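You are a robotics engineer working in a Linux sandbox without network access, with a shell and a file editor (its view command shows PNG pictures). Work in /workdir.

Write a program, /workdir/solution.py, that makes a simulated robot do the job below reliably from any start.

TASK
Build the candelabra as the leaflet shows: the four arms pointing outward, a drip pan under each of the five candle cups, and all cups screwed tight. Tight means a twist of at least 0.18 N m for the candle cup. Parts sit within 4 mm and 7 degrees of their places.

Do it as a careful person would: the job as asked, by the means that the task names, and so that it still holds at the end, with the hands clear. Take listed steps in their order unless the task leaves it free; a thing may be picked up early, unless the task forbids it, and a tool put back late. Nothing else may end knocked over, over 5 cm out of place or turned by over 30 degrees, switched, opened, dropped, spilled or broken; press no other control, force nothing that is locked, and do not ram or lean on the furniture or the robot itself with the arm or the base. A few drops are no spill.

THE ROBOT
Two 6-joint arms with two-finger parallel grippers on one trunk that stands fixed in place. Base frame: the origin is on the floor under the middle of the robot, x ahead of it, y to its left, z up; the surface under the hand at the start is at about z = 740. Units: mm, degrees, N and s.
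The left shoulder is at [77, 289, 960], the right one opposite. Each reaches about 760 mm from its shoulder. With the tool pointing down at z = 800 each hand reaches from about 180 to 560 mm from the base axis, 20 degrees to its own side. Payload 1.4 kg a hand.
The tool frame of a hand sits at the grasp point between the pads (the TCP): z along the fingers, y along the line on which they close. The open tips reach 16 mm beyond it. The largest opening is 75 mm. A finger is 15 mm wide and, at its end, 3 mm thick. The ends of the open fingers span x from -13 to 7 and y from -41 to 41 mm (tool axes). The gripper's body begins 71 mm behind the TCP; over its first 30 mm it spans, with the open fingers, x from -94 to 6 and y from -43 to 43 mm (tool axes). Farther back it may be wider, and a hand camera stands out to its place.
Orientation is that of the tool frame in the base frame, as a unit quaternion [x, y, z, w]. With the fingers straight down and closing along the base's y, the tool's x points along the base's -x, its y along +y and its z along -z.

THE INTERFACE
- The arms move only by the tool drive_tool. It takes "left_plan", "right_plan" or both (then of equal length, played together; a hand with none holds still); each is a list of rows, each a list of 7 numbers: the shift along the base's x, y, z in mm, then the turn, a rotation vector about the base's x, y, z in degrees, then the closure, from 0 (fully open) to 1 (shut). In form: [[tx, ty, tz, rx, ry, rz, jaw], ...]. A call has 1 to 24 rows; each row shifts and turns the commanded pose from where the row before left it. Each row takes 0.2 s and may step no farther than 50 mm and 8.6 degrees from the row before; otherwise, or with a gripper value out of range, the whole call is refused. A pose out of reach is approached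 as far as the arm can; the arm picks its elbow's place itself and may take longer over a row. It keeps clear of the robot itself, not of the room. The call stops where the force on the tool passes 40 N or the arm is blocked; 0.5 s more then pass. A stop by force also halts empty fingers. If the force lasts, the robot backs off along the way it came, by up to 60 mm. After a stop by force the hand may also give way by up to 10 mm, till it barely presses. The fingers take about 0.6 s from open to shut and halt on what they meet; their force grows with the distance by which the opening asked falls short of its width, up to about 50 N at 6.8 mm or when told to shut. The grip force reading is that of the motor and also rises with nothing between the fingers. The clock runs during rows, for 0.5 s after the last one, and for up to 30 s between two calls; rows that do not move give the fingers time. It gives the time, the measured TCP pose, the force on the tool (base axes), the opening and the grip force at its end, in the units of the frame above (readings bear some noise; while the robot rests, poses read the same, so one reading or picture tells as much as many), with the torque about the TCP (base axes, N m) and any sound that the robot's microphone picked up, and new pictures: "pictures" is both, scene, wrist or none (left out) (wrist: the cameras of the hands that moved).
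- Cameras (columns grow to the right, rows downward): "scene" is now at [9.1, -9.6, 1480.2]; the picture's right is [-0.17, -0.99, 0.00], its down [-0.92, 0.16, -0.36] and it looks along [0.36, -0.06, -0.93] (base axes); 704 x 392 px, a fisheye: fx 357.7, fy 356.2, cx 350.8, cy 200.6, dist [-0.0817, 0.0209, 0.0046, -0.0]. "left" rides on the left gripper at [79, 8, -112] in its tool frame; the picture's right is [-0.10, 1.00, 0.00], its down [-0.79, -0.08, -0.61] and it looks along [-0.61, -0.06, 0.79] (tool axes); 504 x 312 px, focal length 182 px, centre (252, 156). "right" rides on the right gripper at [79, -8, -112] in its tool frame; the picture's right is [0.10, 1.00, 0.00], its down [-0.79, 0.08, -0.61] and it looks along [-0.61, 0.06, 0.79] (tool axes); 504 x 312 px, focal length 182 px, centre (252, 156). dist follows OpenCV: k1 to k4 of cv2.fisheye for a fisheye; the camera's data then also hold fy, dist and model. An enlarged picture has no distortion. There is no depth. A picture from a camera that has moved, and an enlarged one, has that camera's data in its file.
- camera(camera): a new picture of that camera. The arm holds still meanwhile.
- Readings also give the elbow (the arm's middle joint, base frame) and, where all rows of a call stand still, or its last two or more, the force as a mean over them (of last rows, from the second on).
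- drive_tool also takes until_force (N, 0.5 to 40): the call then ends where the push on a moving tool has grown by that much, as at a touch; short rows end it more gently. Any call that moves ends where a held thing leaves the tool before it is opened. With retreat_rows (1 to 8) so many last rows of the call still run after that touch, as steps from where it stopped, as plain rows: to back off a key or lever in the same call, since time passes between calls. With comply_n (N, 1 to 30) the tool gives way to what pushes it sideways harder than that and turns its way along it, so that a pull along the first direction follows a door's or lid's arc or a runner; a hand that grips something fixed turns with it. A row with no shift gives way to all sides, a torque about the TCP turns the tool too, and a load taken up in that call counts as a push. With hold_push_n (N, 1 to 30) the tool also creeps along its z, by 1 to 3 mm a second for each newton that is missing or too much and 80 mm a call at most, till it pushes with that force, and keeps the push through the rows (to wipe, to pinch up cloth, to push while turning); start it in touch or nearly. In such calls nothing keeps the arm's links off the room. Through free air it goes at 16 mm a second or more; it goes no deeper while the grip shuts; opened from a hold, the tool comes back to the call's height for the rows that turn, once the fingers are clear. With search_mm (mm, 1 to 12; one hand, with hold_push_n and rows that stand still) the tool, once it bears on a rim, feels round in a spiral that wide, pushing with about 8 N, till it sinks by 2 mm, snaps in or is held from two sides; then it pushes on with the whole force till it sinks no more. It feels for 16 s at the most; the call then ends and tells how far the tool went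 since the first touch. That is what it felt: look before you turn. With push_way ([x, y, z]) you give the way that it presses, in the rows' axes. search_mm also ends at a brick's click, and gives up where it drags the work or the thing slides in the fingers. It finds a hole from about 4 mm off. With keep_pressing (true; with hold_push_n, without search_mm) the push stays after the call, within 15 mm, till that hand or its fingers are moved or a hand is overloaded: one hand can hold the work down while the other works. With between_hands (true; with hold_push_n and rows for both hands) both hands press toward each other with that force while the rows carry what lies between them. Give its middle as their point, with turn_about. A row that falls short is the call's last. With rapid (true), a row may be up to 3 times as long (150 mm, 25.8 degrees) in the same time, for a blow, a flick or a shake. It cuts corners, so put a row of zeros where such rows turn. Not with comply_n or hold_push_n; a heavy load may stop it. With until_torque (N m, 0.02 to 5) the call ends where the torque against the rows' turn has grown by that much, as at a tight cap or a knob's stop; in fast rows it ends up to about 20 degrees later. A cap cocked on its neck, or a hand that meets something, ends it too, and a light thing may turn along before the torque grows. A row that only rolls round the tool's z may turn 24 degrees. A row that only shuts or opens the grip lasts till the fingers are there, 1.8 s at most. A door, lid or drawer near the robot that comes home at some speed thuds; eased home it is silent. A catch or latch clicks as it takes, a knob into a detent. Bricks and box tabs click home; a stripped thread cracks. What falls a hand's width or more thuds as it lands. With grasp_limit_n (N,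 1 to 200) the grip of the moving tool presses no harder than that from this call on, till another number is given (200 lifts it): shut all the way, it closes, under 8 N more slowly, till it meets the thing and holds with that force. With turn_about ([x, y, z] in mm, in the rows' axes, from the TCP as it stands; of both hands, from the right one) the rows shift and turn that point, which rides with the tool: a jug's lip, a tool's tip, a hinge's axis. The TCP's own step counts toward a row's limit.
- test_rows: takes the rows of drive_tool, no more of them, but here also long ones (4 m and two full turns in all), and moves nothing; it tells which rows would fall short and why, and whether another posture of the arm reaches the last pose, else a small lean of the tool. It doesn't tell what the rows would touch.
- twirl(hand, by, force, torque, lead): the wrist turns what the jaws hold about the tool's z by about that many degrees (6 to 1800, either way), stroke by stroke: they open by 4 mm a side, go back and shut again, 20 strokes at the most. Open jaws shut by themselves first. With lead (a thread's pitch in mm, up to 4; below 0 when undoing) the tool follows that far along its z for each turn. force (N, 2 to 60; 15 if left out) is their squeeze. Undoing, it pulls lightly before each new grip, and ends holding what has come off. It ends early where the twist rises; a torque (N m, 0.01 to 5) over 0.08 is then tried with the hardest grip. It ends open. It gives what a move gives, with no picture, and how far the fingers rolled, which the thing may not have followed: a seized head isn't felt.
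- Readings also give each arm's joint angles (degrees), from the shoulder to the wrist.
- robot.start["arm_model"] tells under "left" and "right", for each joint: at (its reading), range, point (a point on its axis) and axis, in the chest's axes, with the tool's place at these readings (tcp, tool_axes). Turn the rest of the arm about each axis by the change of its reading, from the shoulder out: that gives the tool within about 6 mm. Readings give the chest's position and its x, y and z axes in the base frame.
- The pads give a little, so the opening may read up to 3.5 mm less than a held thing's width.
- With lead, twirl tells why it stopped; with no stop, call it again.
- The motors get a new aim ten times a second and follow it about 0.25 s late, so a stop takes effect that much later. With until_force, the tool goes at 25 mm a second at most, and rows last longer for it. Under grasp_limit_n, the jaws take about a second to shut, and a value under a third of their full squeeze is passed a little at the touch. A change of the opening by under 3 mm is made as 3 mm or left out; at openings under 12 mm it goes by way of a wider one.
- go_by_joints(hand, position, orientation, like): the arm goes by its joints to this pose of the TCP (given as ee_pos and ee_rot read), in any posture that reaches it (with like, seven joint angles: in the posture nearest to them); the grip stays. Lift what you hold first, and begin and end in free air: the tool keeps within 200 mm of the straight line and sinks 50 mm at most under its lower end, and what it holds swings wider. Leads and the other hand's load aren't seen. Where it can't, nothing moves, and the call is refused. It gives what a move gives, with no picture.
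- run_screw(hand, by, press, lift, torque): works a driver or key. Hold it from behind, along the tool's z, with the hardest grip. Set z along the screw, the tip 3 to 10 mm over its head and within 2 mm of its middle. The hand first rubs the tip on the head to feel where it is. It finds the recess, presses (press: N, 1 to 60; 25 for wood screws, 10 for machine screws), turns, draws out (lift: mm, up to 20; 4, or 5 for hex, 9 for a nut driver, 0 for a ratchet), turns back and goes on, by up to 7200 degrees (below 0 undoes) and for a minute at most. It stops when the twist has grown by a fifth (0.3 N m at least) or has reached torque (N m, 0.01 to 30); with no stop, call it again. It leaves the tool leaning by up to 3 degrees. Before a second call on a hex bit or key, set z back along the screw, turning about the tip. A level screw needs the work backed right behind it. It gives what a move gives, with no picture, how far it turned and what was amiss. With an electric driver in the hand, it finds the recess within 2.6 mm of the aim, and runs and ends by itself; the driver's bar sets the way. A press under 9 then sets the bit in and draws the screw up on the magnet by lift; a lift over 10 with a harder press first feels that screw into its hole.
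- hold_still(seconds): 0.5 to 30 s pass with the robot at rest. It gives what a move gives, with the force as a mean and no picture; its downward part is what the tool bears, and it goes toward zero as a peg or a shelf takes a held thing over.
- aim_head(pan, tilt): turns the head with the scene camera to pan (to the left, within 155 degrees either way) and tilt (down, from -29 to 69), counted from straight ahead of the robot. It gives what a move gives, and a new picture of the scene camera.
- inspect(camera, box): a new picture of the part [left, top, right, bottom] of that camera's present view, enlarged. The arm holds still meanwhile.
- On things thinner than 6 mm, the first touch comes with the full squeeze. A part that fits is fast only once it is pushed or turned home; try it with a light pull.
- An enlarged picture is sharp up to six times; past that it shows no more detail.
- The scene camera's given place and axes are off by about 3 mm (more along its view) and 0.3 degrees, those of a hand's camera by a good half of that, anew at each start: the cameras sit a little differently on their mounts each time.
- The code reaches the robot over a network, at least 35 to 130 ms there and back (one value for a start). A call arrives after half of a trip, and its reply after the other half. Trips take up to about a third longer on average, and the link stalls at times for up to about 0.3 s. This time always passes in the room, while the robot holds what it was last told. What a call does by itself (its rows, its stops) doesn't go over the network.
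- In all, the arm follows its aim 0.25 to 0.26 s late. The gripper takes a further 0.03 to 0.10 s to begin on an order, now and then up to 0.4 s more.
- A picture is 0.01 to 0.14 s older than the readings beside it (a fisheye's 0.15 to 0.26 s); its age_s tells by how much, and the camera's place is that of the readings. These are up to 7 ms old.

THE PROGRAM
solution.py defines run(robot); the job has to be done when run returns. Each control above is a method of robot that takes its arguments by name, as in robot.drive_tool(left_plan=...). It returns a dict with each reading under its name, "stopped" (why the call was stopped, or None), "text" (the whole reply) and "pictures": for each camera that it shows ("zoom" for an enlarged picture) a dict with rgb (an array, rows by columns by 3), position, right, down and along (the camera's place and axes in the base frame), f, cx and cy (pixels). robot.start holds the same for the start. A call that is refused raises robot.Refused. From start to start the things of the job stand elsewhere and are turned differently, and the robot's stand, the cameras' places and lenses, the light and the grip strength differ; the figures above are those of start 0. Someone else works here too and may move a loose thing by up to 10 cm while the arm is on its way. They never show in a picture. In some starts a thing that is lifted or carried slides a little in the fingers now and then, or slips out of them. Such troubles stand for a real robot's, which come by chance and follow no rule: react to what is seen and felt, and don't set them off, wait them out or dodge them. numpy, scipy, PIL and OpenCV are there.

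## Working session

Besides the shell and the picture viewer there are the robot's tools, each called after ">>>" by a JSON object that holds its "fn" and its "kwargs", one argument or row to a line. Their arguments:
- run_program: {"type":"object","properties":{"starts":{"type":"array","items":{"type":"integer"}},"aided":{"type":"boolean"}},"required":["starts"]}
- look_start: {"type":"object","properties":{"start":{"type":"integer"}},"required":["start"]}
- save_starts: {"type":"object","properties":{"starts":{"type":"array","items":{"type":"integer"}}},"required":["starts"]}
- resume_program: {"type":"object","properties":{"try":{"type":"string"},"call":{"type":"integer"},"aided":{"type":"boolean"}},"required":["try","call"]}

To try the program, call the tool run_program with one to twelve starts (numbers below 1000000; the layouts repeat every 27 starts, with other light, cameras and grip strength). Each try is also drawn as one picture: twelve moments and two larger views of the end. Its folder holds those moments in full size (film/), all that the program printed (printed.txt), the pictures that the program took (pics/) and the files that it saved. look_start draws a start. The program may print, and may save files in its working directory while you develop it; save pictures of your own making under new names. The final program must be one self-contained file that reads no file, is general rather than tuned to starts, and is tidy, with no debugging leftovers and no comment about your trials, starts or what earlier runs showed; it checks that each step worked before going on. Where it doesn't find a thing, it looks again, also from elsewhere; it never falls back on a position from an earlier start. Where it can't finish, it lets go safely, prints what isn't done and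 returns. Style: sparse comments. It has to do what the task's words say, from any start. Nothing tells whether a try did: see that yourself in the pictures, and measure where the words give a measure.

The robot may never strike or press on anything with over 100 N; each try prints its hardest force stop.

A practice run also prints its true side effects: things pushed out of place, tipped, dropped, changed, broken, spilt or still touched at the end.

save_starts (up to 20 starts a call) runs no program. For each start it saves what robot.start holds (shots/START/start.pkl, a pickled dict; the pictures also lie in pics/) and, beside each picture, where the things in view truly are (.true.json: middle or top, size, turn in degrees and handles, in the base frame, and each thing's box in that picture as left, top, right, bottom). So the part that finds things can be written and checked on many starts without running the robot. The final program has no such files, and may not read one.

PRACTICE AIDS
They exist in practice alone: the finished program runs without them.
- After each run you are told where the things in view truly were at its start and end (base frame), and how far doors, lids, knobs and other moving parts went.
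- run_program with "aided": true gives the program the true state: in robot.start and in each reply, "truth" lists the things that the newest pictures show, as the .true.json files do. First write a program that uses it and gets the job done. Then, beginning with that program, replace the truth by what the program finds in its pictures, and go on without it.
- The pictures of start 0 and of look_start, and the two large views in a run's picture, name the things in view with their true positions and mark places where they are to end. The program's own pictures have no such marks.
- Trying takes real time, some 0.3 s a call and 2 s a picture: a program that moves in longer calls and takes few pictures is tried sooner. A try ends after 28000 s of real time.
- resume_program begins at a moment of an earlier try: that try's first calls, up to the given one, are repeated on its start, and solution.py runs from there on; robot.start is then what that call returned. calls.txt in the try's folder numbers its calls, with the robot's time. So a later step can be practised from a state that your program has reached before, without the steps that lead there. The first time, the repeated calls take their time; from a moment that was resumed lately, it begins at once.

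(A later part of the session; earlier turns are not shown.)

>>> {"fn": "run_program", "kwargs": {
  "starts": [57,60,62,66,67,68,69,70,72,83,86,90],
  "aided": true
}}

```text
start 57: the program ran to its end; ended at 1395 s after 1097 calls; force stops 0; side effects: none; picture: runs/027_start57/film.png
truly, at the start (base frame, mm): candelabra foot middle [481.0, 72.0, 830.0], turned -94.0 degrees; chased stem middle [473.0, 435.0, 762.0], turned 102.0 degrees; blue bead middle [393.0, 366.0, 749.0], turned 43.0 degrees; arm hub middle [659.0, 371.0, 753.0], turned -22.0 degrees; flanged neck middle [525.0, 194.0, 758.0], turned -108.0 degrees; scrolled arm middle [524.0, 283.0, 766.0], turned -165.0 degrees; drip pan middle [351.0, 5.0, 746.0], turned -121.0 degrees; scrolled arm middle [331.0, 262.0, 772.0], turned 90.0 degrees; drip pan middle [280.0, -178.0, 746.0], turned -4.0 degrees; scrolled arm middle [298.0, 135.0, 766.0], turned 167.0 degrees; drip pan middle [367.0, -113.0, 746.0], turned 178.0 degrees; scrolled arm middle [438.0, 233.0, 766.0], turned -92.0 degrees; drip pan middle [460.0, -34.0, 746.0], turned -170.0 degrees; drip pan middle [381.0, -209.0, 746.0], turned 94.0 degrees; candle cup middle [258.0, -247.0, 756.0], turned 80.0 degrees; candle cup middle [525.0, -149.0, 756.0], turned -65.0 degrees
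truly, at the end (base frame, mm): candelabra foot middle [363.0, -7.0, 830.0], turned -95.0 degrees; chased stem middle [363.0, -7.0, 796.0], turned 39.0 degrees; blue bead middle [363.0, -7.0, 828.0], turned -10.0 degrees; arm hub middle [363.0, -8.0, 850.0], turned -44.0 degrees; flanged neck middle [364.0, -7.0, 889.0], turned -152.0 degrees; scrolled arm middle [330.0, 27.0, 865.0], turned 133.0 degrees; drip pan middle [418.0, 46.0, 886.0], turned -107.0 degrees; scrolled arm middle [397.0, -42.0, 865.0], turned -47.0 degrees; drip pan middle [311.0, 47.0, 885.0], turned 20.0 degrees; scrolled arm middle [397.0, 26.0, 865.0], turned 44.0 degrees; drip pan middle [363.0, -7.0, 913.0], turned -175.0 degrees; scrolled arm middle [330.0, -42.0, 865.0], turned -134.0 degrees; drip pan middle [416.0, -63.0, 885.0], turned 162.0 degrees; drip pan middle [309.0, -63.0, 886.0], turned 118.0 degrees; candle cup middle [418.0, 46.0, 901.0], turned 92.0 degrees; candle cup middle [417.0, -63.0, 900.0], turned -75.0 degrees
calls 1097 clock 1396 0 troubles

start 60: the program ran to its end; ended at 1449 s after 1107 calls; force stops 0; side effects: none; picture: runs/027_start60/film.png
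truly, at the start (base frame, mm): candelabra foot middle [501.0, 74.0, 830.0], turned -172.0 degrees; chased stem middle [235.0, 243.0, 762.0], turned -24.0 degrees; blue bead middle [461.0, -41.0, 749.0], turned 163.0 degrees; arm hub middle [604.0, 462.0, 753.0], turned 8.0 degrees; flanged neck middle [458.0, 466.0, 758.0], turned 3.0 degrees; scrolled arm middle [353.0, 170.0, 766.0], turned -16.0 degrees; drip pan middle [280.0, 2.0, 746.0], turned 104.0 degrees; scrolled arm middle [273.0, 145.0, 766.0], turned -109.0 degrees; drip pan middle [307.0, -184.0, 746.0], turned 111.0 degrees; scrolled arm middle [492.0, 207.0, 766.0], turned -124.0 degrees; drip pan middle [345.0, -78.0, 746.0], turned -126.0 degrees; scrolled arm middle [528.0, -78.0, 766.0], turned -73.0 degrees; drip pan middle [482.0, -202.0, 746.0], turned -81.0 degrees; drip pan middle [386.0, 102.0, 746.0], turned -66.0 degrees; candle cup middle [287.0, -269.0, 756.0], turned 129.0 degrees; candle cup middle [433.0, -384.0, 756.0], turned 133.0 degrees
truly, at the end (base frame, mm): candelabra foot middle [366.0, 11.0, 830.0], turned -173.0 degrees; chased stem middle [366.0, 10.0, 796.0], turned -54.0 degrees; blue bead middle [366.0, 10.0, 828.0], turned -177.0 degrees; arm hub middle [366.0, 11.0, 850.0], turned -50.0 degrees; flanged neck middle [365.0, 11.0, 889.0], turned -77.0 degrees; scrolled arm middle [404.0, 40.0, 865.0], turned 37.0 degrees; drip pan middle [366.0, 11.0, 913.0], turned 105.0 degrees; scrolled arm middle [397.0, -26.0, 865.0], turned -50.0 degrees; drip pan middle [319.0, 71.0, 886.0], turned 160.0 degrees; scrolled arm middle [337.0, 48.0, 865.0], turned 128.0 degrees; drip pan middle [306.0, -36.0, 886.0], turned -120.0 degrees; scrolled arm middle [329.0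, -19.0, 865.0], turned -143.0 degrees; drip pan middle [416.0, -49.0, 886.0], turned -52.0 degrees; drip pan middle [427.0, 57.0, 886.0], turned -100.0 degrees; candle cup middle [306.0, -36.0, 901.0], turned 108.0 degrees; candle cup middle [427.0, 57.0, 901.0], turned 177.0 degrees
calls 1107 clock 1449 1 troubles

start 62: the program ran to its end; ended at 1412 s after 1111 calls; force stops 0; side effects: none; picture: runs/027_start62/film.png
truly, at the start (base frame, mm): candelabra foot middle [540.0, 100.0, 830.0], turned 3.0 degrees; chased stem middle [646.0, -81.0, 762.0], turned -162.0 degrees; blue bead middle [402.0, 7.0, 749.0], turned 118.0 degrees; arm hub middle [472.0, 462.0, 753.0], turned 81.0 degrees; flanged neck middle [644.0, 334.0, 758.0], turned -121.0 degrees; scrolled arm middle [639.0, 168.0, 766.0], turned 77.0 degrees; drip pan middle [386.0, -80.0, 746.0], turned -89.0 degrees; scrolled arm middle [524.0, -4.0, 766.0], turned 30.0 degrees; drip pan middle [361.0, -253.0, 746.0], turned -14.0 degrees; scrolled arm middle [343.0, 271.0, 766.0], turned -115.0 degrees; drip pan middle [457.0, -157.0, 746.0], turned -75.0 degrees; scrolled arm middle [555.0, 357.0, 766.0], turned 22.0 degrees; drip pan middle [389.0, 106.0, 746.0], turned 179.0 degrees; drip pan middle [593.0, -276.0, 746.0], turned 40.0 degrees; candle cup middle [523.0, -244.0, 756.0], turned -116.0 degrees; candle cup middle [456.0, -264.0, 756.0], turned 116.0 degrees
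truly, at the end (base frame, mm): candelabra foot middle [385.0, 27.0, 830.0], turned 5.0 degrees; chased stem middle [385.0, 27.0, 796.0], turned -131.0 degrees; blue bead middle [385.0, 27.0, 828.0], turned 129.0 degrees; arm hub middle [386.0, 27.0, 850.0], turned 38.0 degrees; flanged neck middle [386.0, 27.0, 889.0], turned -165.0 degrees; scrolled arm middle [357.0, 66.0, 865.0], turned 126.0 degrees; drip pan middle [431.0, -34.0, 885.0], turned -92.0 degrees; scrolled arm middle [425.0, 55.0, 865.0], turned 34.0 degrees; drip pan middle [386.0, 27.0, 913.0], turned 21.0 degrees; scrolled arm middle [348.0, -3.0, 865.0], turned -142.0 degrees; drip pan middle [341.0, 88.0, 886.0], turned -18.0 degrees; scrolled arm middle [414.0, -11.0, 865.0], turned -54.0 degrees; drip pan middle [449.0, 71.0, 885.0], turned 164.0 degrees; drip pan middle [326.0, -21.0, 886.0], turned 79.0 degrees; candle cup middle [340.0, 89.0, 901.0], turned -85.0 degrees; candle cup middle [325.0, -20.0, 900.0], turned 129.0 degrees
calls 1111 clock 1412 0 troubles

start 66: the program ran to its end; ended at 855 s after 629 calls; force stops 4, the hardest at 49 N; side effects: none; picture: runs/027_start66/film.png
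truly, at the start (base frame, mm): candelabra foot middle [480.0, 201.0, 830.0], turned -58.0 degrees; chased stem middle [292.0, 115.0, 762.0], turned -112.0 degrees; blue bead middle [526.0, 83.0, 749.0], turned 3.0 degrees; arm hub middle [307.0, 548.0, 753.0], turned -36.0 degrees; flanged neck middle [522.0, 415.0, 758.0], turned -148.0 degrees; scrolled arm middle [404.0, 600.0, 766.0], turned -62.0 degrees; drip pan middle [486.0, -70.0, 746.0], turned -58.0 degrees; scrolled arm middle [357.0, 207.0, 766.0], turned -96.0 degrees; drip pan middle [351.0, 307.0, 746.0], turned 32.0 degrees; scrolled arm middle [332.0, 436.0, 773.0], turned -178.0 degrees; drip pan middle [558.0, -233.0, 746.0], turned 57.0 degrees; scrolled arm middle [497.0, 535.0, 766.0], turned -13.0 degrees; drip pan middle [395.0, 8.0, 746.0], turned 87.0 degrees; drip pan middle [269.0, -74.0, 746.0], turned 57.0 degrees; candle cup middle [462.0, 2.0, 756.0], turned -97.0 degrees; candle cup middle [335.0, -48.0, 756.0], turned 178.0 degrees
truly, at the end (base frame, mm): candelabra foot middle [304.0, 142.0, 830.0], turned -55.0 degrees; chased stem middle [305.0, 142.0, 797.0], turned -126.0 degrees; blue bead middle [304.0, 142.0, 828.0], turned -17.0 degrees; arm hub middle [304.0, 141.0, 850.0], turned -74.0 degrees; flanged neck middle [554.0, 416.0, 758.0], turned -132.0 degrees; scrolled arm middle [257.0, 128.0, 865.0], turned -164.0 degrees; drip pan middle [486.0, -70.0, 746.0], turned -58.0 degrees; scrolled arm middle [291.0, 188.0, 864.0], turned 106.0 degrees; drip pan middle [339.0, 405.0, 746.0], turned -77.0 degrees; scrolled arm middle [438.0, 165.0, 759.0], turned -112.0 degrees; drip pan middle [558.0, -233.0, 746.0], turned 57.0 degrees; scrolled arm middle [350.0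, 155.0, 864.0], turned 16.0 degrees; drip pan middle [462.0, -356.0, 746.0], turned 37.0 degrees; drip pan middle [292.0, -115.0, 746.0], turned 58.0 degrees; candle cup middle [361.0, -317.0, 756.0], turned -128.0 degrees; candle cup middle [438.0, -254.0, 756.0], turned 156.0 degrees
calls 629 clock 855 6 troubles

start 67: the program ran to its end; ended at 1370 s after 1071 calls; force stops 0; side effects: none; picture: runs/027_start67/film.png
truly, at the start (base frame, mm): candelabra foot middle [471.0, -73.0, 830.0], turned 80.0 degrees; chased stem middle [527.0, -242.0, 762.0], turned -25.0 degrees; blue bead middle [299.0, 214.0, 749.0], turned 118.0 degrees; arm hub middle [546.0, 166.0, 753.0], turned 1.0 degrees; flanged neck middle [456.0, 210.0, 758.0], turned -64.0 degrees; scrolled arm middle [367.0, 270.0, 766.0], turned -113.0 degrees; drip pan middle [441.0, -300.0, 746.0], turned -160.0 degrees; scrolled arm middle [671.0, 159.0, 766.0], turned 54.0 degrees; drip pan middle [339.0, -190.0, 746.0], turned -41.0 degrees; scrolled arm middle [531.0, 84.0, 766.0], turned 45.0 degrees; drip pan middle [303.0, -330.0, 746.0], turned 162.0 degrees; scrolled arm middle [402.0, 340.0, 766.0], turned -179.0 degrees; drip pan middle [485.0, -494.0, 746.0], turned -107.0 degrees; drip pan middle [341.0, -107.0, 746.0], turned -104.0 degrees; candle cup middle [406.0, -186.0, 756.0], turned 175.0 degrees; candle cup middle [631.0, -388.0, 756.0], turned -50.0 degrees
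truly, at the end (base frame, mm): candelabra foot middle [365.0, -22.0, 830.0], turned 73.0 degrees; chased stem middle [365.0, -22.0, 796.0], turned 8.0 degrees; blue bead middle [366.0, -23.0, 828.0], turned 91.0 degrees; arm hub middle [366.0, -22.0, 850.0], turned -49.0 degrees; flanged neck middle [366.0, -22.0, 889.0], turned -116.0 degrees; scrolled arm middle [329.0, -52.0, 865.0], turned -141.0 degrees; drip pan middle [426.0, 26.0, 885.0], turned -130.0 degrees; scrolled arm middle [403.0, 8.0, 865.0], turned 38.0 degrees; drip pan middle [318.0, 37.0, 885.0], turned 3.0 degrees; scrolled arm middle [396.0, -59.0, 865.0], turned -52.0 degrees; drip pan middle [414.0, -82.0, 885.0], turned -120.0 degrees; scrolled arm middle [335.0, 15.0, 865.0], turned 128.0 degrees; drip pan middle [306.0, -71.0, 886.0], turned -44.0 degrees; drip pan middle [365.0, -22.0, 913.0], turned -106.0 degrees; candle cup middle [426.0, 26.0, 900.0], turned -132.0 degrees; candle cup middle [306.0, -71.0, 901.0], turned 163.0 degrees
calls 1071 clock 1370 2 troubles

start 68: the program ran to its end; ended at 1393 s after 1073 calls; force stops 0; side effects: none; picture: runs/027_start68/film.png
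truly, at the start (base frame, mm): candelabra foot middle [532.0, 134.0, 830.0], turned 129.0 degrees; chased stem middle [367.0, 121.0, 762.0], turned -107.0 degrees; blue bead middle [414.0, 182.0, 749.0], turned 170.0 degrees; arm hub middle [352.0, 425.0, 753.0], turned 132.0 degrees; flanged neck middle [550.0, 387.0, 758.0], turned -103.0 degrees; scrolled arm middle [311.0, 205.0, 766.0], turned -114.0 degrees; drip pan middle [346.0, -176.0, 746.0], turned 44.0 degrees; scrolled arm middle [420.0, 532.0, 766.0], turned 179.0 degrees; drip pan middle [456.0, -152.0, 746.0], turned -164.0 degrees; scrolled arm middle [564.0, 279.0, 766.0], turned 62.0 degrees; drip pan middle [420.0, -317.0, 746.0], turned 55.0 degrees; scrolled arm middle [606.0, 474.0, 766.0], turned 33.0 degrees; drip pan middle [339.0, -56.0, 746.0], turned 37.0 degrees; drip pan middle [596.0, -274.0, 746.0], turned -177.0 degrees; candle cup middle [518.0, -176.0, 756.0], turned 81.0 degrees; candle cup middle [425.0, -25.0, 756.0], turned -144.0 degrees
truly, at the end (base frame, mm): candelabra foot middle [383.0, 10.0, 830.0], turned 130.0 degrees; chased stem middle [383.0, 9.0, 796.0], turned -117.0 degrees; blue bead middle [383.0, 10.0, 828.0], turned 151.0 degrees; arm hub middle [384.0, 10.0, 850.0], turned 42.0 degrees; flanged neck middle [383.0, 10.0, 889.0], turned -150.0 degrees; scrolled arm middle [348.0, -22.0, 865.0], turned -139.0 degrees; drip pan middle [327.0, -41.0, 885.0], turned 56.0 degrees; scrolled arm middle [353.0, 46.0, 865.0], turned 129.0 degrees; drip pan middle [432.0, -50.0, 886.0], turned -136.0 degrees; scrolled arm middle [421.0, 40.0, 865.0], turned 38.0 degrees; drip pan middle [334.0, 68.0, 886.0], turned 95.0 degrees; scrolled arm middle [414.0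, -27.0, 865.0], turned -51.0 degrees; drip pan middle [384.0, 10.0, 913.0], turned 40.0 degrees; drip pan middle [444.0, 58.0, 885.0], turned -139.0 degrees; candle cup middle [326.0, -41.0, 900.0], turned 79.0 degrees; candle cup middle [432.0, -49.0, 901.0], turned -168.0 degrees
calls 1073 clock 1392 0 troubles

start 69: the program ran to its end; ended at 1405 s after 1118 calls; force stops 0; side effects: none; picture: runs/027_start69/film.png
truly, at the start (base frame, mm): candelabra foot middle [510.0, 75.0, 830.0], turned 93.0 degrees; chased stem middle [567.0, -52.0, 762.0], turned -5.0 degrees; blue bead middle [730.0, 275.0, 749.0], turned 146.0 degrees; arm hub middle [588.0, 243.0, 753.0], turned 141.0 degrees; flanged neck middle [452.0, 303.0, 758.0], turned 81.0 degrees; scrolled arm middle [372.0, 315.0, 766.0], turned -142.0 degrees; drip pan middle [381.0, 108.0, 746.0], turned -34.0 degrees; scrolled arm middle [650.0, 50.0, 766.0], turned 63.0 degrees; drip pan middle [677.0, -273.0, 746.0], turned -2.0 degrees; scrolled arm middle [438.0, 409.0, 766.0], turned 123.0 degrees; drip pan middle [382.0, -132.0, 746.0], turned -2.0 degrees; scrolled arm middle [511.0, 212.0, 772.0], turned 90.0 degrees; drip pan middle [478.0, -149.0, 746.0], turned 60.0 degrees; drip pan middle [628.0, -145.0, 746.0], turned -146.0 degrees; candle cup middle [664.0, -375.0, 756.0], turned 116.0 degrees; candle cup middle [565.0, -391.0, 756.0], turned -88.0 degrees
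truly, at the end (base frame, mm): candelabra foot middle [386.0, 16.0, 830.0], turned 87.0 degrees; chased stem middle [387.0, 16.0, 796.0], turned 9.0 degrees; blue bead middle [387.0, 16.0, 828.0], turned 96.0 degrees; arm hub middle [387.0, 15.0, 850.0], turned 119.0 degrees; flanged neck middle [387.0, 16.0, 889.0], turned 82.0 degrees; scrolled arm middle [345.0, -7.0, 865.0], turned -152.0 degrees; drip pan middle [352.0, 84.0, 885.0], turned -60.0 degrees; scrolled arm middle [429.0, 38.0, 865.0], turned 28.0 degrees; drip pan middle [320.0, -21.0, 886.0], turned 26.0 degrees; scrolled arm middle [365.0, 58.0, 865.0], turned 117.0 degrees; drip pan middle [423.0, -53.0, 886.0], turned 25.0 degrees; scrolled arm middle [409.0, -27.0, 865.0], turned -62.0 degrees; drip pan middle [387.0, 15.0, 913.0], turned 71.0 degrees; drip pan middle [455.0, 52.0, 886.0], turned -129.0 degrees; candle cup middle [454.0, 52.0, 900.0], turned 148.0 degrees; candle cup middle [423.0, -52.0, 900.0], turned -66.0 degrees
calls 1118 clock 1405 2 troubles

start 70: the program ran to its end; ended at 1527 s after 1163 calls; force stops 0; side effects: none; picture: runs/027_start70/film.png
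truly, at the start (base frame, mm): candelabra foot middle [551.0, 33.0, 830.0], turned 157.0 degrees; chased stem middle [436.0, 372.0, 762.0], turned 14.0 degrees; blue bead middle [411.0, 62.0, 749.0], turned 20.0 degrees; arm hub middle [293.0, 376.0, 753.0], turned -10.0 degrees; flanged neck middle [518.0, 356.0, 758.0], turned -105.0 degrees; scrolled arm middle [608.0, 345.0, 766.0], turned 148.0 degrees; drip pan middle [328.0, 53.0, 746.0], turned 38.0 degrees; scrolled arm middle [418.0, 118.0, 766.0], turned -168.0 degrees; drip pan middle [432.0, -11.0, 746.0], turned 18.0 degrees; scrolled arm middle [474.0, 473.0, 766.0], turned -70.0 degrees; drip pan middle [434.0, -102.0, 746.0], turned 54.0 degrees; scrolled arm middle [572.0, 498.0, 766.0], turned 52.0 degrees; drip pan middle [359.0, -349.0, 746.0], turned 54.0 degrees; drip pan middle [533.0, -191.0, 746.0], turned -16.0 degrees; candle cup middle [385.0, -242.0, 756.0], turned -82.0 degrees; candle cup middle [306.0, -99.0, 756.0], turned 8.0 degrees
truly, at the end (base frame, mm): candelabra foot middle [377.0, 10.0, 830.0], turned 158.0 degrees; chased stem middle [378.0, 10.0, 796.0], turned -55.0 degrees; blue bead middle [377.0, 10.0, 828.0], turned 21.0 degrees; arm hub middle [378.0, 10.0, 850.0], turned -138.0 degrees; flanged neck middle [378.0, 10.0, 889.0], turned -153.0 degrees; scrolled arm middle [346.0, 46.0, 865.0], turned 130.0 degrees; drip pan middle [437.0, 59.0, 886.0], turned 27.0 degrees; scrolled arm middle [342.0, -22.0, 865.0], turned -138.0 degrees; drip pan middle [328.0, 68.0, 886.0], turned 53.0 degrees; scrolled arm middle [409.0, -26.0, 865.0], turned -50.0 degrees; drip pan middle [377.0, 11.0, 913.0], turned 74.0 degrees; scrolled arm middle [414.0, 41.0, 865.0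], turned 39.0 degrees; drip pan middle [320.0, -42.0, 886.0], turned 108.0 degrees; drip pan middle [427.0, -48.0, 886.0], turned -36.0 degrees; candle cup middle [328.0, 68.0, 901.0], turned -66.0 degrees; candle cup middle [377.0, 10.0, 928.0], turned -99.0 degrees
calls 1163 clock 1527 1 troubles

start 72: the program ran to its end; ended at 1361 s after 1056 calls; force stops 0; side effects: none; picture: runs/027_start72/film.png
truly, at the start (base frame, mm): candelabra foot middle [467.0, 30.0, 830.0], turned 176.0 degrees; chased stem middle [610.0, 266.0, 762.0], turned -143.0 degrees; blue bead middle [599.0, 91.0, 749.0], turned 167.0 degrees; arm hub middle [636.0, 372.0, 753.0], turned 119.0 degrees; flanged neck middle [505.0, 364.0, 758.0], turned 23.0 degrees; scrolled arm middle [423.0, 131.0, 766.0], turned 21.0 degrees; drip pan middle [317.0, -26.0, 746.0], turned 5.0 degrees; scrolled arm middle [395.0, 287.0, 773.0], turned -148.0 degrees; drip pan middle [301.0, -242.0, 746.0], turned 150.0 degrees; scrolled arm middle [322.0, 85.0, 766.0], turned 49.0 degrees; drip pan middle [453.0, -405.0, 746.0], turned -168.0 degrees; scrolled arm middle [569.0, 218.0, 766.0], turned -3.0 degrees; drip pan middle [444.0, -224.0, 746.0], turned -23.0 degrees; drip pan middle [607.0, -388.0, 746.0], turned 29.0 degrees; candle cup middle [460.0, -122.0, 756.0], turned 50.0 degrees; candle cup middle [573.0, -69.0, 756.0], turned -29.0 degrees
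truly, at the end (base frame, mm): candelabra foot middle [387.0, 0.0, 830.0], turned 174.0 degrees; chased stem middle [387.0, 0.0, 796.0], turned 178.0 degrees; blue bead middle [387.0, 1.0, 828.0], turned 158.0 degrees; arm hub middle [388.0, 0.0, 850.0], turned 41.0 degrees; flanged neck middle [387.0, 0.0, 889.0], turned -27.0 degrees; scrolled arm middle [424.0, 32.0, 865.0], turned 41.0 degrees; drip pan middle [329.0, -49.0, 885.0], turned -4.0 degrees; scrolled arm middle [351.0, -31.0, 865.0], turned -141.0 degrees; drip pan middle [340.0, 60.0, 885.0], turned 139.0 degrees; scrolled arm middle [357.0, 37.0, 865.0], turned 129.0 degrees; drip pan middle [436.0, -59.0, 886.0], turned -118.0 degrees; scrolled arm middle [418.0, -37.0, 865.0], turned -51.0 degrees; drip pan middle [386.0, 0.0, 913.0], turned 8.0 degrees; drip pan middle [445.0, 50.0, 886.0], turned 80.0 degrees; candle cup middle [446.0, 51.0, 900.0], turned -33.0 degrees; candle cup middle [339.0, 60.0, 900.0], turned -33.0 degrees
calls 1056 clock 1361 0 troubles

start 83: the program ran to its end; ended at 1663 s after 1205 calls; force stops 1, the hardest at 46 N; side effects: none; picture: runs/027_start83/film.png
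truly, at the start (base frame, mm): candelabra foot middle [477.0, 169.0, 830.0], turned -102.0 degrees; chased stem middle [273.0, 504.0, 762.0], turned 178.0 degrees; blue bead middle [434.0, 481.0, 749.0], turned -46.0 degrees; arm hub middle [596.0, 473.0, 753.0], turned -68.0 degrees; flanged neck middle [531.0, 339.0, 758.0], turned 140.0 degrees; scrolled arm middle [329.0, 600.0, 766.0], turned -152.0 degrees; drip pan middle [228.0, 250.0, 746.0], turned 56.0 degrees; scrolled arm middle [277.0, 450.0, 766.0], turned 173.0 degrees; drip pan middle [476.0, -275.0, 746.0], turned 57.0 degrees; scrolled arm middle [372.0, 195.0, 766.0], turned -99.0 degrees; drip pan middle [264.0, 14.0, 746.0], turned -169.0 degrees; scrolled arm middle [306.0, 101.0, 766.0], turned 165.0 degrees; drip pan middle [512.0, -184.0, 746.0], turned -129.0 degrees; drip pan middle [386.0, 1.0, 746.0], turned -103.0 degrees; candle cup middle [495.0, -23.0, 756.0], turned -50.0 degrees; candle cup middle [348.0, 274.0, 756.0], turned -9.0 degrees
truly, at the end (base frame, mm): candelabra foot middle [409.0, -1.0, 830.0], turned -100.0 degrees; chased stem middle [409.0, -1.0, 796.0], turned 158.0 degrees; blue bead middle [409.0, -1.0, 828.0], turned -109.0 degrees; arm hub middle [409.0, -1.0, 850.0], turned -134.0 degrees; flanged neck middle [409.0, -1.0, 889.0], turned 114.0 degrees; scrolled arm middle [443.0, 34.0, 865.0], turned 45.0 degrees; drip pan middle [463.0, 55.0, 885.0], turned 1.0 degrees; scrolled arm middle [375.0, 33.0, 865.0], turned 136.0 degrees; drip pan middle [354.0, 53.0, 885.0], turned 103.0 degrees; scrolled arm middle [443.0, -34.0, 865.0], turned -45.0 degrees; drip pan middle [409.0, -1.0, 913.0], turned 168.0 degrees; scrolled arm middle [376.0, -35.0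, 865.0], turned -133.0 degrees; drip pan middle [463.0, -55.0, 886.0], turned -134.0 degrees; drip pan middle [357.0, -56.0, 885.0], turned -89.0 degrees; candle cup middle [495.0, -23.0, 756.0], turned -50.0 degrees; candle cup middle [409.0, -1.0, 928.0], turned -160.0 degrees
calls 1205 clock 1663 10 troubles

start 86: the program ran to its end; ended at 1552 s after 1137 calls; force stops 0; side effects: none; picture: runs/027_start86/film.png
truly, at the start (base frame, mm): candelabra foot middle [428.0, 187.0, 830.0], turned -106.0 degrees; chased stem middle [436.0, 650.0, 762.0], turned -94.0 degrees; blue bead middle [486.0, 409.0, 749.0], turned 54.0 degrees; arm hub middle [536.0, 548.0, 753.0], turned 145.0 degrees; flanged neck middle [310.0, 626.0, 758.0], turned -110.0 degrees; scrolled arm middle [256.0, 146.0, 766.0], turned -143.0 degrees; drip pan middle [471.0, 308.0, 746.0], turned 63.0 degrees; scrolled arm middle [286.0, 311.0, 766.0], turned 141.0 degrees; drip pan middle [468.0, -122.0, 746.0], turned 17.0 degrees; scrolled arm middle [381.0, 556.0, 766.0], turned 129.0 degrees; drip pan middle [224.0, -105.0, 746.0], turned 174.0 degrees; scrolled arm middle [361.0, 321.0, 766.0], turned 62.0 degrees; drip pan middle [379.0, -204.0, 746.0], turned 134.0 degrees; drip pan middle [448.0, -45.0, 746.0], turned -7.0 degrees; candle cup middle [413.0, 42.0, 756.0], turned 171.0 degrees; candle cup middle [314.0, -115.0, 756.0], turned 16.0 degrees
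truly, at the end (base frame, mm): candelabra foot middle [387.0, 37.0, 830.0], turned -107.0 degrees; chased stem middle [387.0, 37.0, 796.0], turned 62.0 degrees; blue bead middle [387.0, 37.0, 828.0], turned 21.0 degrees; arm hub middle [388.0, 37.0, 850.0], turned 46.0 degrees; flanged neck middle [387.0, 36.0, 889.0], turned 146.0 degrees; scrolled arm middle [422.0, 3.0, 865.0], turned -46.0 degrees; drip pan middle [387.0, 37.0, 913.0], turned 18.0 degrees; scrolled arm middle [353.0, 70.0, 865.0], turned 136.0 degrees; drip pan middle [331.0, 91.0, 886.0], turned 32.0 degrees; scrolled arm middle [422.0, 70.0, 865.0], turned 44.0 degrees; drip pan middle [442.0, 90.0, 885.0], turned -43.0 degrees; scrolled arm middle [354.0, 2.0, 865.0], turned -134.0 degrees; drip pan middle [442.0, -18.0, 886.0], turned 159.0 degrees; drip pan middle [334.0, -19.0, 885.0], turned -10.0 degrees; candle cup middle [334.0, -19.0, 900.0], turned 165.0 degrees; candle cup middle [443.0, 90.0, 900.0], turned 16.0 degrees
calls 1137 clock 1552 2 troubles

start 90: the program ran to its end; ended at 1451 s after 1075 calls; force stops 0; side effects: none; picture: runs/027_start90/film.png
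truly, at the start (base frame, mm): candelabra foot middle [489.0, 32.0, 830.0], turned 0.0 degrees; chased stem middle [315.0, 191.0, 762.0], turned 34.0 degrees; blue bead middle [580.0, 184.0, 749.0], turned 8.0 degrees; arm hub middle [672.0, 452.0, 753.0], turned -170.0 degrees; flanged neck middle [582.0, 370.0, 758.0], turned 60.0 degrees; scrolled arm middle [500.0, 432.0, 766.0], turned 138.0 degrees; drip pan middle [593.0, 72.0, 746.0], turned 167.0 degrees; scrolled arm middle [491.0, 521.0, 766.0], turned 132.0 degrees; drip pan middle [470.0, -249.0, 746.0], turned -13.0 degrees; scrolled arm middle [323.0, 234.0, 747.0], turned 169.0 degrees; drip pan middle [325.0, 61.0, 746.0], turned 13.0 degrees; scrolled arm middle [438.0, 347.0, 773.0], turned -36.0 degrees; drip pan middle [453.0, 182.0, 746.0], turned 149.0 degrees; drip pan middle [570.0, -149.0, 746.0], turned 129.0 degrees; candle cup middle [328.0, -129.0, 756.0], turned -79.0 degrees; candle cup middle [389.0, 170.0, 756.0], turned -6.0 degrees
truly, at the end (base frame, mm): candelabra foot middle [372.0, 27.0, 830.0], turned -2.0 degrees; chased stem middle [372.0, 27.0, 796.0], turned 6.0 degrees; blue bead middle [372.0, 27.0, 828.0], turned -23.0 degrees; arm hub middle [372.0, 27.0, 850.0], turned 139.0 degrees; flanged neck middle [372.0, 27.0, 889.0], turned 19.0 degrees; scrolled arm middle [338.0, 60.0, 865.0], turned 135.0 degrees; drip pan middle [429.0, -26.0, 885.0], turned 152.0 degrees; scrolled arm middle [404.0, 63.0, 865.0], turned 49.0 degrees; drip pan middle [321.0, -30.0, 886.0], turned 23.0 degrees; scrolled arm middle [340.0, -9.0, 865.0], turned -133.0 degrees; drip pan middle [372.0, 27.0, 913.0], turned 4.0 degrees; scrolled arm middle [408.0, -6.0, 865.0], turned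 -43.0 degrees; drip pan middle [422.0, 85.0, 885.0], turned 138.0 degrees; drip pan middle [318.0, 80.0, 885.0], turned 163.0 degrees; candle cup middle [372.0, 27.0, 928.0], turned -161.0 degrees; candle cup middle [423.0, 85.0, 900.0], turned -68.0 degrees
calls 1075 clock 1451 0 troubles
```

```bash
cd /workdir/runs; for d in 027_*; do echo "== $d"; cat $d/printed.txt | tail -3; grep -E "TROUBLE|STOP|HEARD|CONFIRM|HANGS|SHOVE|Not done|CAP" $d/dbg.txt | cut -c1-220; grep -E "  twist|  drive " $d/dbg.txt | awk '{printf "%s %s | ", $3, $4}'; echo; done
```

```text
== 027_start57
calls 1097 clock 1396 0 troubles
twist 0.31 | drive True | twist 0.33 | drive True | twist 0.29 | drive True | twist 0.34 | drive True | twist 0.29 | drive True | 
== 027_start60
calls 1107 clock 1449 1 troubles
138 t177 TROUBLE the stem was not in its place ['advance', 'pick', 'take', 'take', 'sight_loose']
twist 0.28 | drive True | twist 0.28 | drive True | twist 0.29 | drive True | twist 0.25 | twist 0.44 | drive True | twist 0.39 | drive True | 
== 027_start62
calls 1111 clock 1412 0 troubles
twist 0.24 | twist 0.32 | drive True | twist 0.27 | drive True | twist 0.27 | drive True | twist 0.33 | drive True | twist 0.29 | drive True | 
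== 027_start66
calls 629 clock 855 6 troubles
   STOP 475 drive_tool stopped in row 4 (left hand): the force on the tool changed by as much as was asked; the commanded pose now lies on the row's line, as far along as th
   STOP 490 drive_tool stopped in row 3 (left hand): the force on the tool passed its limit at 44 N (the readings are from after the stop); the commanded pose is now the mea
   STOP 491 drive_tool stopped in row 3 (left hand): the force on the tool changed by as much as was asked; the commanded pose now lies on the row's line, as far along as th
   STOP 499 drive_tool stopped in row 4 (left hand): the force on the tool passed its limit at 46 N (the readings are from after the stop); the commanded pose is now the mea
   STOP 504 drive_tool stopped in row 5 (left hand): the force on the tool passed its limit at 41 N (the readings are from after the stop); the commanded pose is now the mea
513 t568 TROUBLE the arm would not go on ['advance', 'mount', 'insert', 'insert']
517 t580 TROUBLE in recover a hand did not get to its place ['recover', 'empty', 'put_down', 'put_down', 'travel', 'travel']
   STOP 523 drive_tool stopped in row 3 (left hand): the force on the tool changed by as much as was asked; the commanded pose now lies on the row's line, as far along as th
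530 t592 TROUBLE in recover the arm did not stay where it was put ['recover', 'empty', 'put_down', 'put_down', 'stand']
   STOP 543 drive_tool stopped in row 21 (left hand): the force on the tool passed its limit at 49 N (the readings are from after the stop); the commanded pose is now the me
543 t619 TROUBLE a move was stopped ['advance', 'pick', 'take', 'take', 'travel', 'travel', 'run_along']
557 t640 TROUBLE the arm was turned ['advance', 'pick', 'take', 'take', 'grasp']
568 t654 SHOVE arm [385. 206. 747.] -0.07
   STOP 576 drive_tool stopped in row 2 (left hand): the held thing left the tool; the commanded pose is now the measured one
577 t698 TROUBLE the fingers missed the pan ['advance', 'choose', 'make_room', 'clear_away', 'pick', 'take', 'take']
589 t708 SHOVE arm [385. 206. 748.] -0.04
612 t767 SHOVE arm [385. 206. 748.] -0.05
612 t767 TROUBLE the arm could not be taken ['advance', 'choose', 'make_room']
627 t842 TROUBLE something was too near the arm ['advance', 'choose', 'prepare', 'relay', 'pick', 'take', 'take', 'grasp']
Not done: something was too near the arm. Still to be fitted: 1 arm, 1 neck, 5 pan, 5 cup.

== 027_start67
calls 1071 clock 1370 2 troubles
   STOP 393 drive_tool stopped in row 7 (right hand): the held thing left the tool; the commanded pose is now the measured one
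393 t440 TROUBLE the pan slipped ['advance', 'pick', 'check_hold']
583 t668 TROUBLE the pan was not in its place ['advance', 'pick', 'take', 'take', 'sight_loose']
twist 0.10 | twist 0.25 | drive True | twist 0.28 | drive True | twist 0.21 | twist 0.34 | drive True | twist 0.22 | twist 0.35 | drive True | twist 0.36 | drive True | 
== 027_start68
calls 1073 clock 1392 0 troubles
twist 0.34 | drive True | twist 0.30 | drive True | twist 0.29 | drive True | twist 0.28 | drive True | twist 0.28 | drive True | 
== 027_start69
calls 1118 clock 1405 2 troubles
   STOP 410 drive_tool stopped in row 5 (left hand): the held thing left the tool; the commanded pose is now the measured one
410 t470 TROUBLE a move was stopped ['advance', 'mount', 'insert', 'insert', 'travel', 'travel', 'run_along']
   STOP 588 drive_tool stopped in row 7 (right hand): the held thing left the tool; the commanded pose is now the measured one
588 t696 TROUBLE a move was stopped ['advance', 'mount', 'insert', 'insert', 'travel', 'travel', 'run_along']
twist 0.28 | drive True | twist 0.23 | twist 0.32 | drive True | twist 0.28 | drive True | twist 0.24 | twist 0.34 | drive True | twist 0.27 | drive True | 
== 027_start70
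calls 1163 clock 1527 1 troubles
   STOP 677 drive_tool stopped in row 5 (right hand): the held thing left the tool; the commanded pose is now the measured one
677 t824 TROUBLE a move was stopped ['advance', 'mount', 'insert', 'insert', 'travel', 'travel', 'run_along']
twist 0.21 | twist 0.30 | drive True | twist 0.33 | drive True | twist 0.34 | drive True | twist 0.29 | drive True | twist 0.26 | twist 0.30 | drive True | 
== 027_start72
calls 1056 clock 1361 0 troubles
twist 0.25 | twist 0.41 | drive True | twist 0.28 | drive True | twist 0.35 | drive True | twist 0.34 | drive True | twist 0.27 | drive True | 
== 027_start83
calls 1205 clock 1663 10 troubles
168 t221 TROUBLE the foot was not in its place ['advance', 'mount', 'insert', 'insert', 'watch']
365 t459 TROUBLE the arm slipped ['advance', 'mount', 'insert', 'insert', 'check_hold']
   STOP 373 drive_tool stopped in row 6 (left hand): the force on the tool passed its limit at 46 N (the readings are from after the stop); the commanded pose is now the mea
   STOP 374 drive_tool stopped in row 3 (left hand): the force on the tool changed by as much as was asked; the commanded pose now lies on the row's line, as far along as th
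380 t487 TROUBLE in recover the arm did not stay where it was put ['recover', 'empty', 'put_down', 'put_down', 'stand']
1138 t1528 SHOVE cup [495. -24. 756.] 1.00
1138 t1528 TROUBLE the cup could not be taken ['advance', 'choose', 'make_room']
1149 t1550 SHOVE cup [495. -24. 756.] 1.00
1149 t1550 TROUBLE the cup could not be taken ['advance', 'choose', 'make_room']
1158 t1566 SHOVE cup [495. -24. 756.] 1.00
1158 t1566 TROUBLE the cup could not be taken ['advance', 'choose', 'make_room']
1167 t1582 SHOVE cup [495. -24. 756.] 1.00
1167 t1582 TROUBLE the cup could not be taken ['advance', 'choose', 'make_room']
1176 t1596 SHOVE cup [495. -24. 756.] 1.00
1176 t1596 TROUBLE the cup could not be taken ['advance', 'choose', 'make_room']
1185 t1612 SHOVE cup [495. -24. 756.] 1.00
1185 t1612 TROUBLE the cup could not be taken ['advance', 'choose', 'make_room']
1194 t1627 SHOVE cup [495. -24. 756.] 1.00
1194 t1627 TROUBLE the cup could not be taken ['advance', 'choose', 'make_room']
1203 t1642 SHOVE cup [495. -24. 756.] 1.00
1203 t1642 TROUBLE the cup could not be taken ['advance', 'choose', 'make_room']
Not done: the cup could not be taken. Still to be fitted: 1 cup.
twist 0.32 | drive True | twist 0.40 | drive True | twist 0.24 | twist 0.40 | drive True | twist 0.28 | drive True | 
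== 027_start86
calls 1137 clock 1552 2 troubles
   STOP 145 drive_tool stopped in row 20 (left hand): the held thing left the tool; the commanded pose is now the measured one
145 t194 TROUBLE a move was stopped ['advance', 'mount', 'insert', 'insert', 'travel', 'travel', 'run_along']
719 t895 TROUBLE the hand met something by the pan ['advance', 'pick', 'take', 'take']
twist 0.28 | drive True | twist 0.32 | drive True | twist 0.30 | drive True | twist 0.34 | drive True | twist 0.39 | drive True | 
== 027_start90
calls 1075 clock 1451 0 troubles
twist 0.27 | drive True | twist 0.26 | twist 0.38 | drive True | twist 0.25 | twist 0.45 | drive True | twist 0.37 | drive True | twist 0.33 | drive True | 
```

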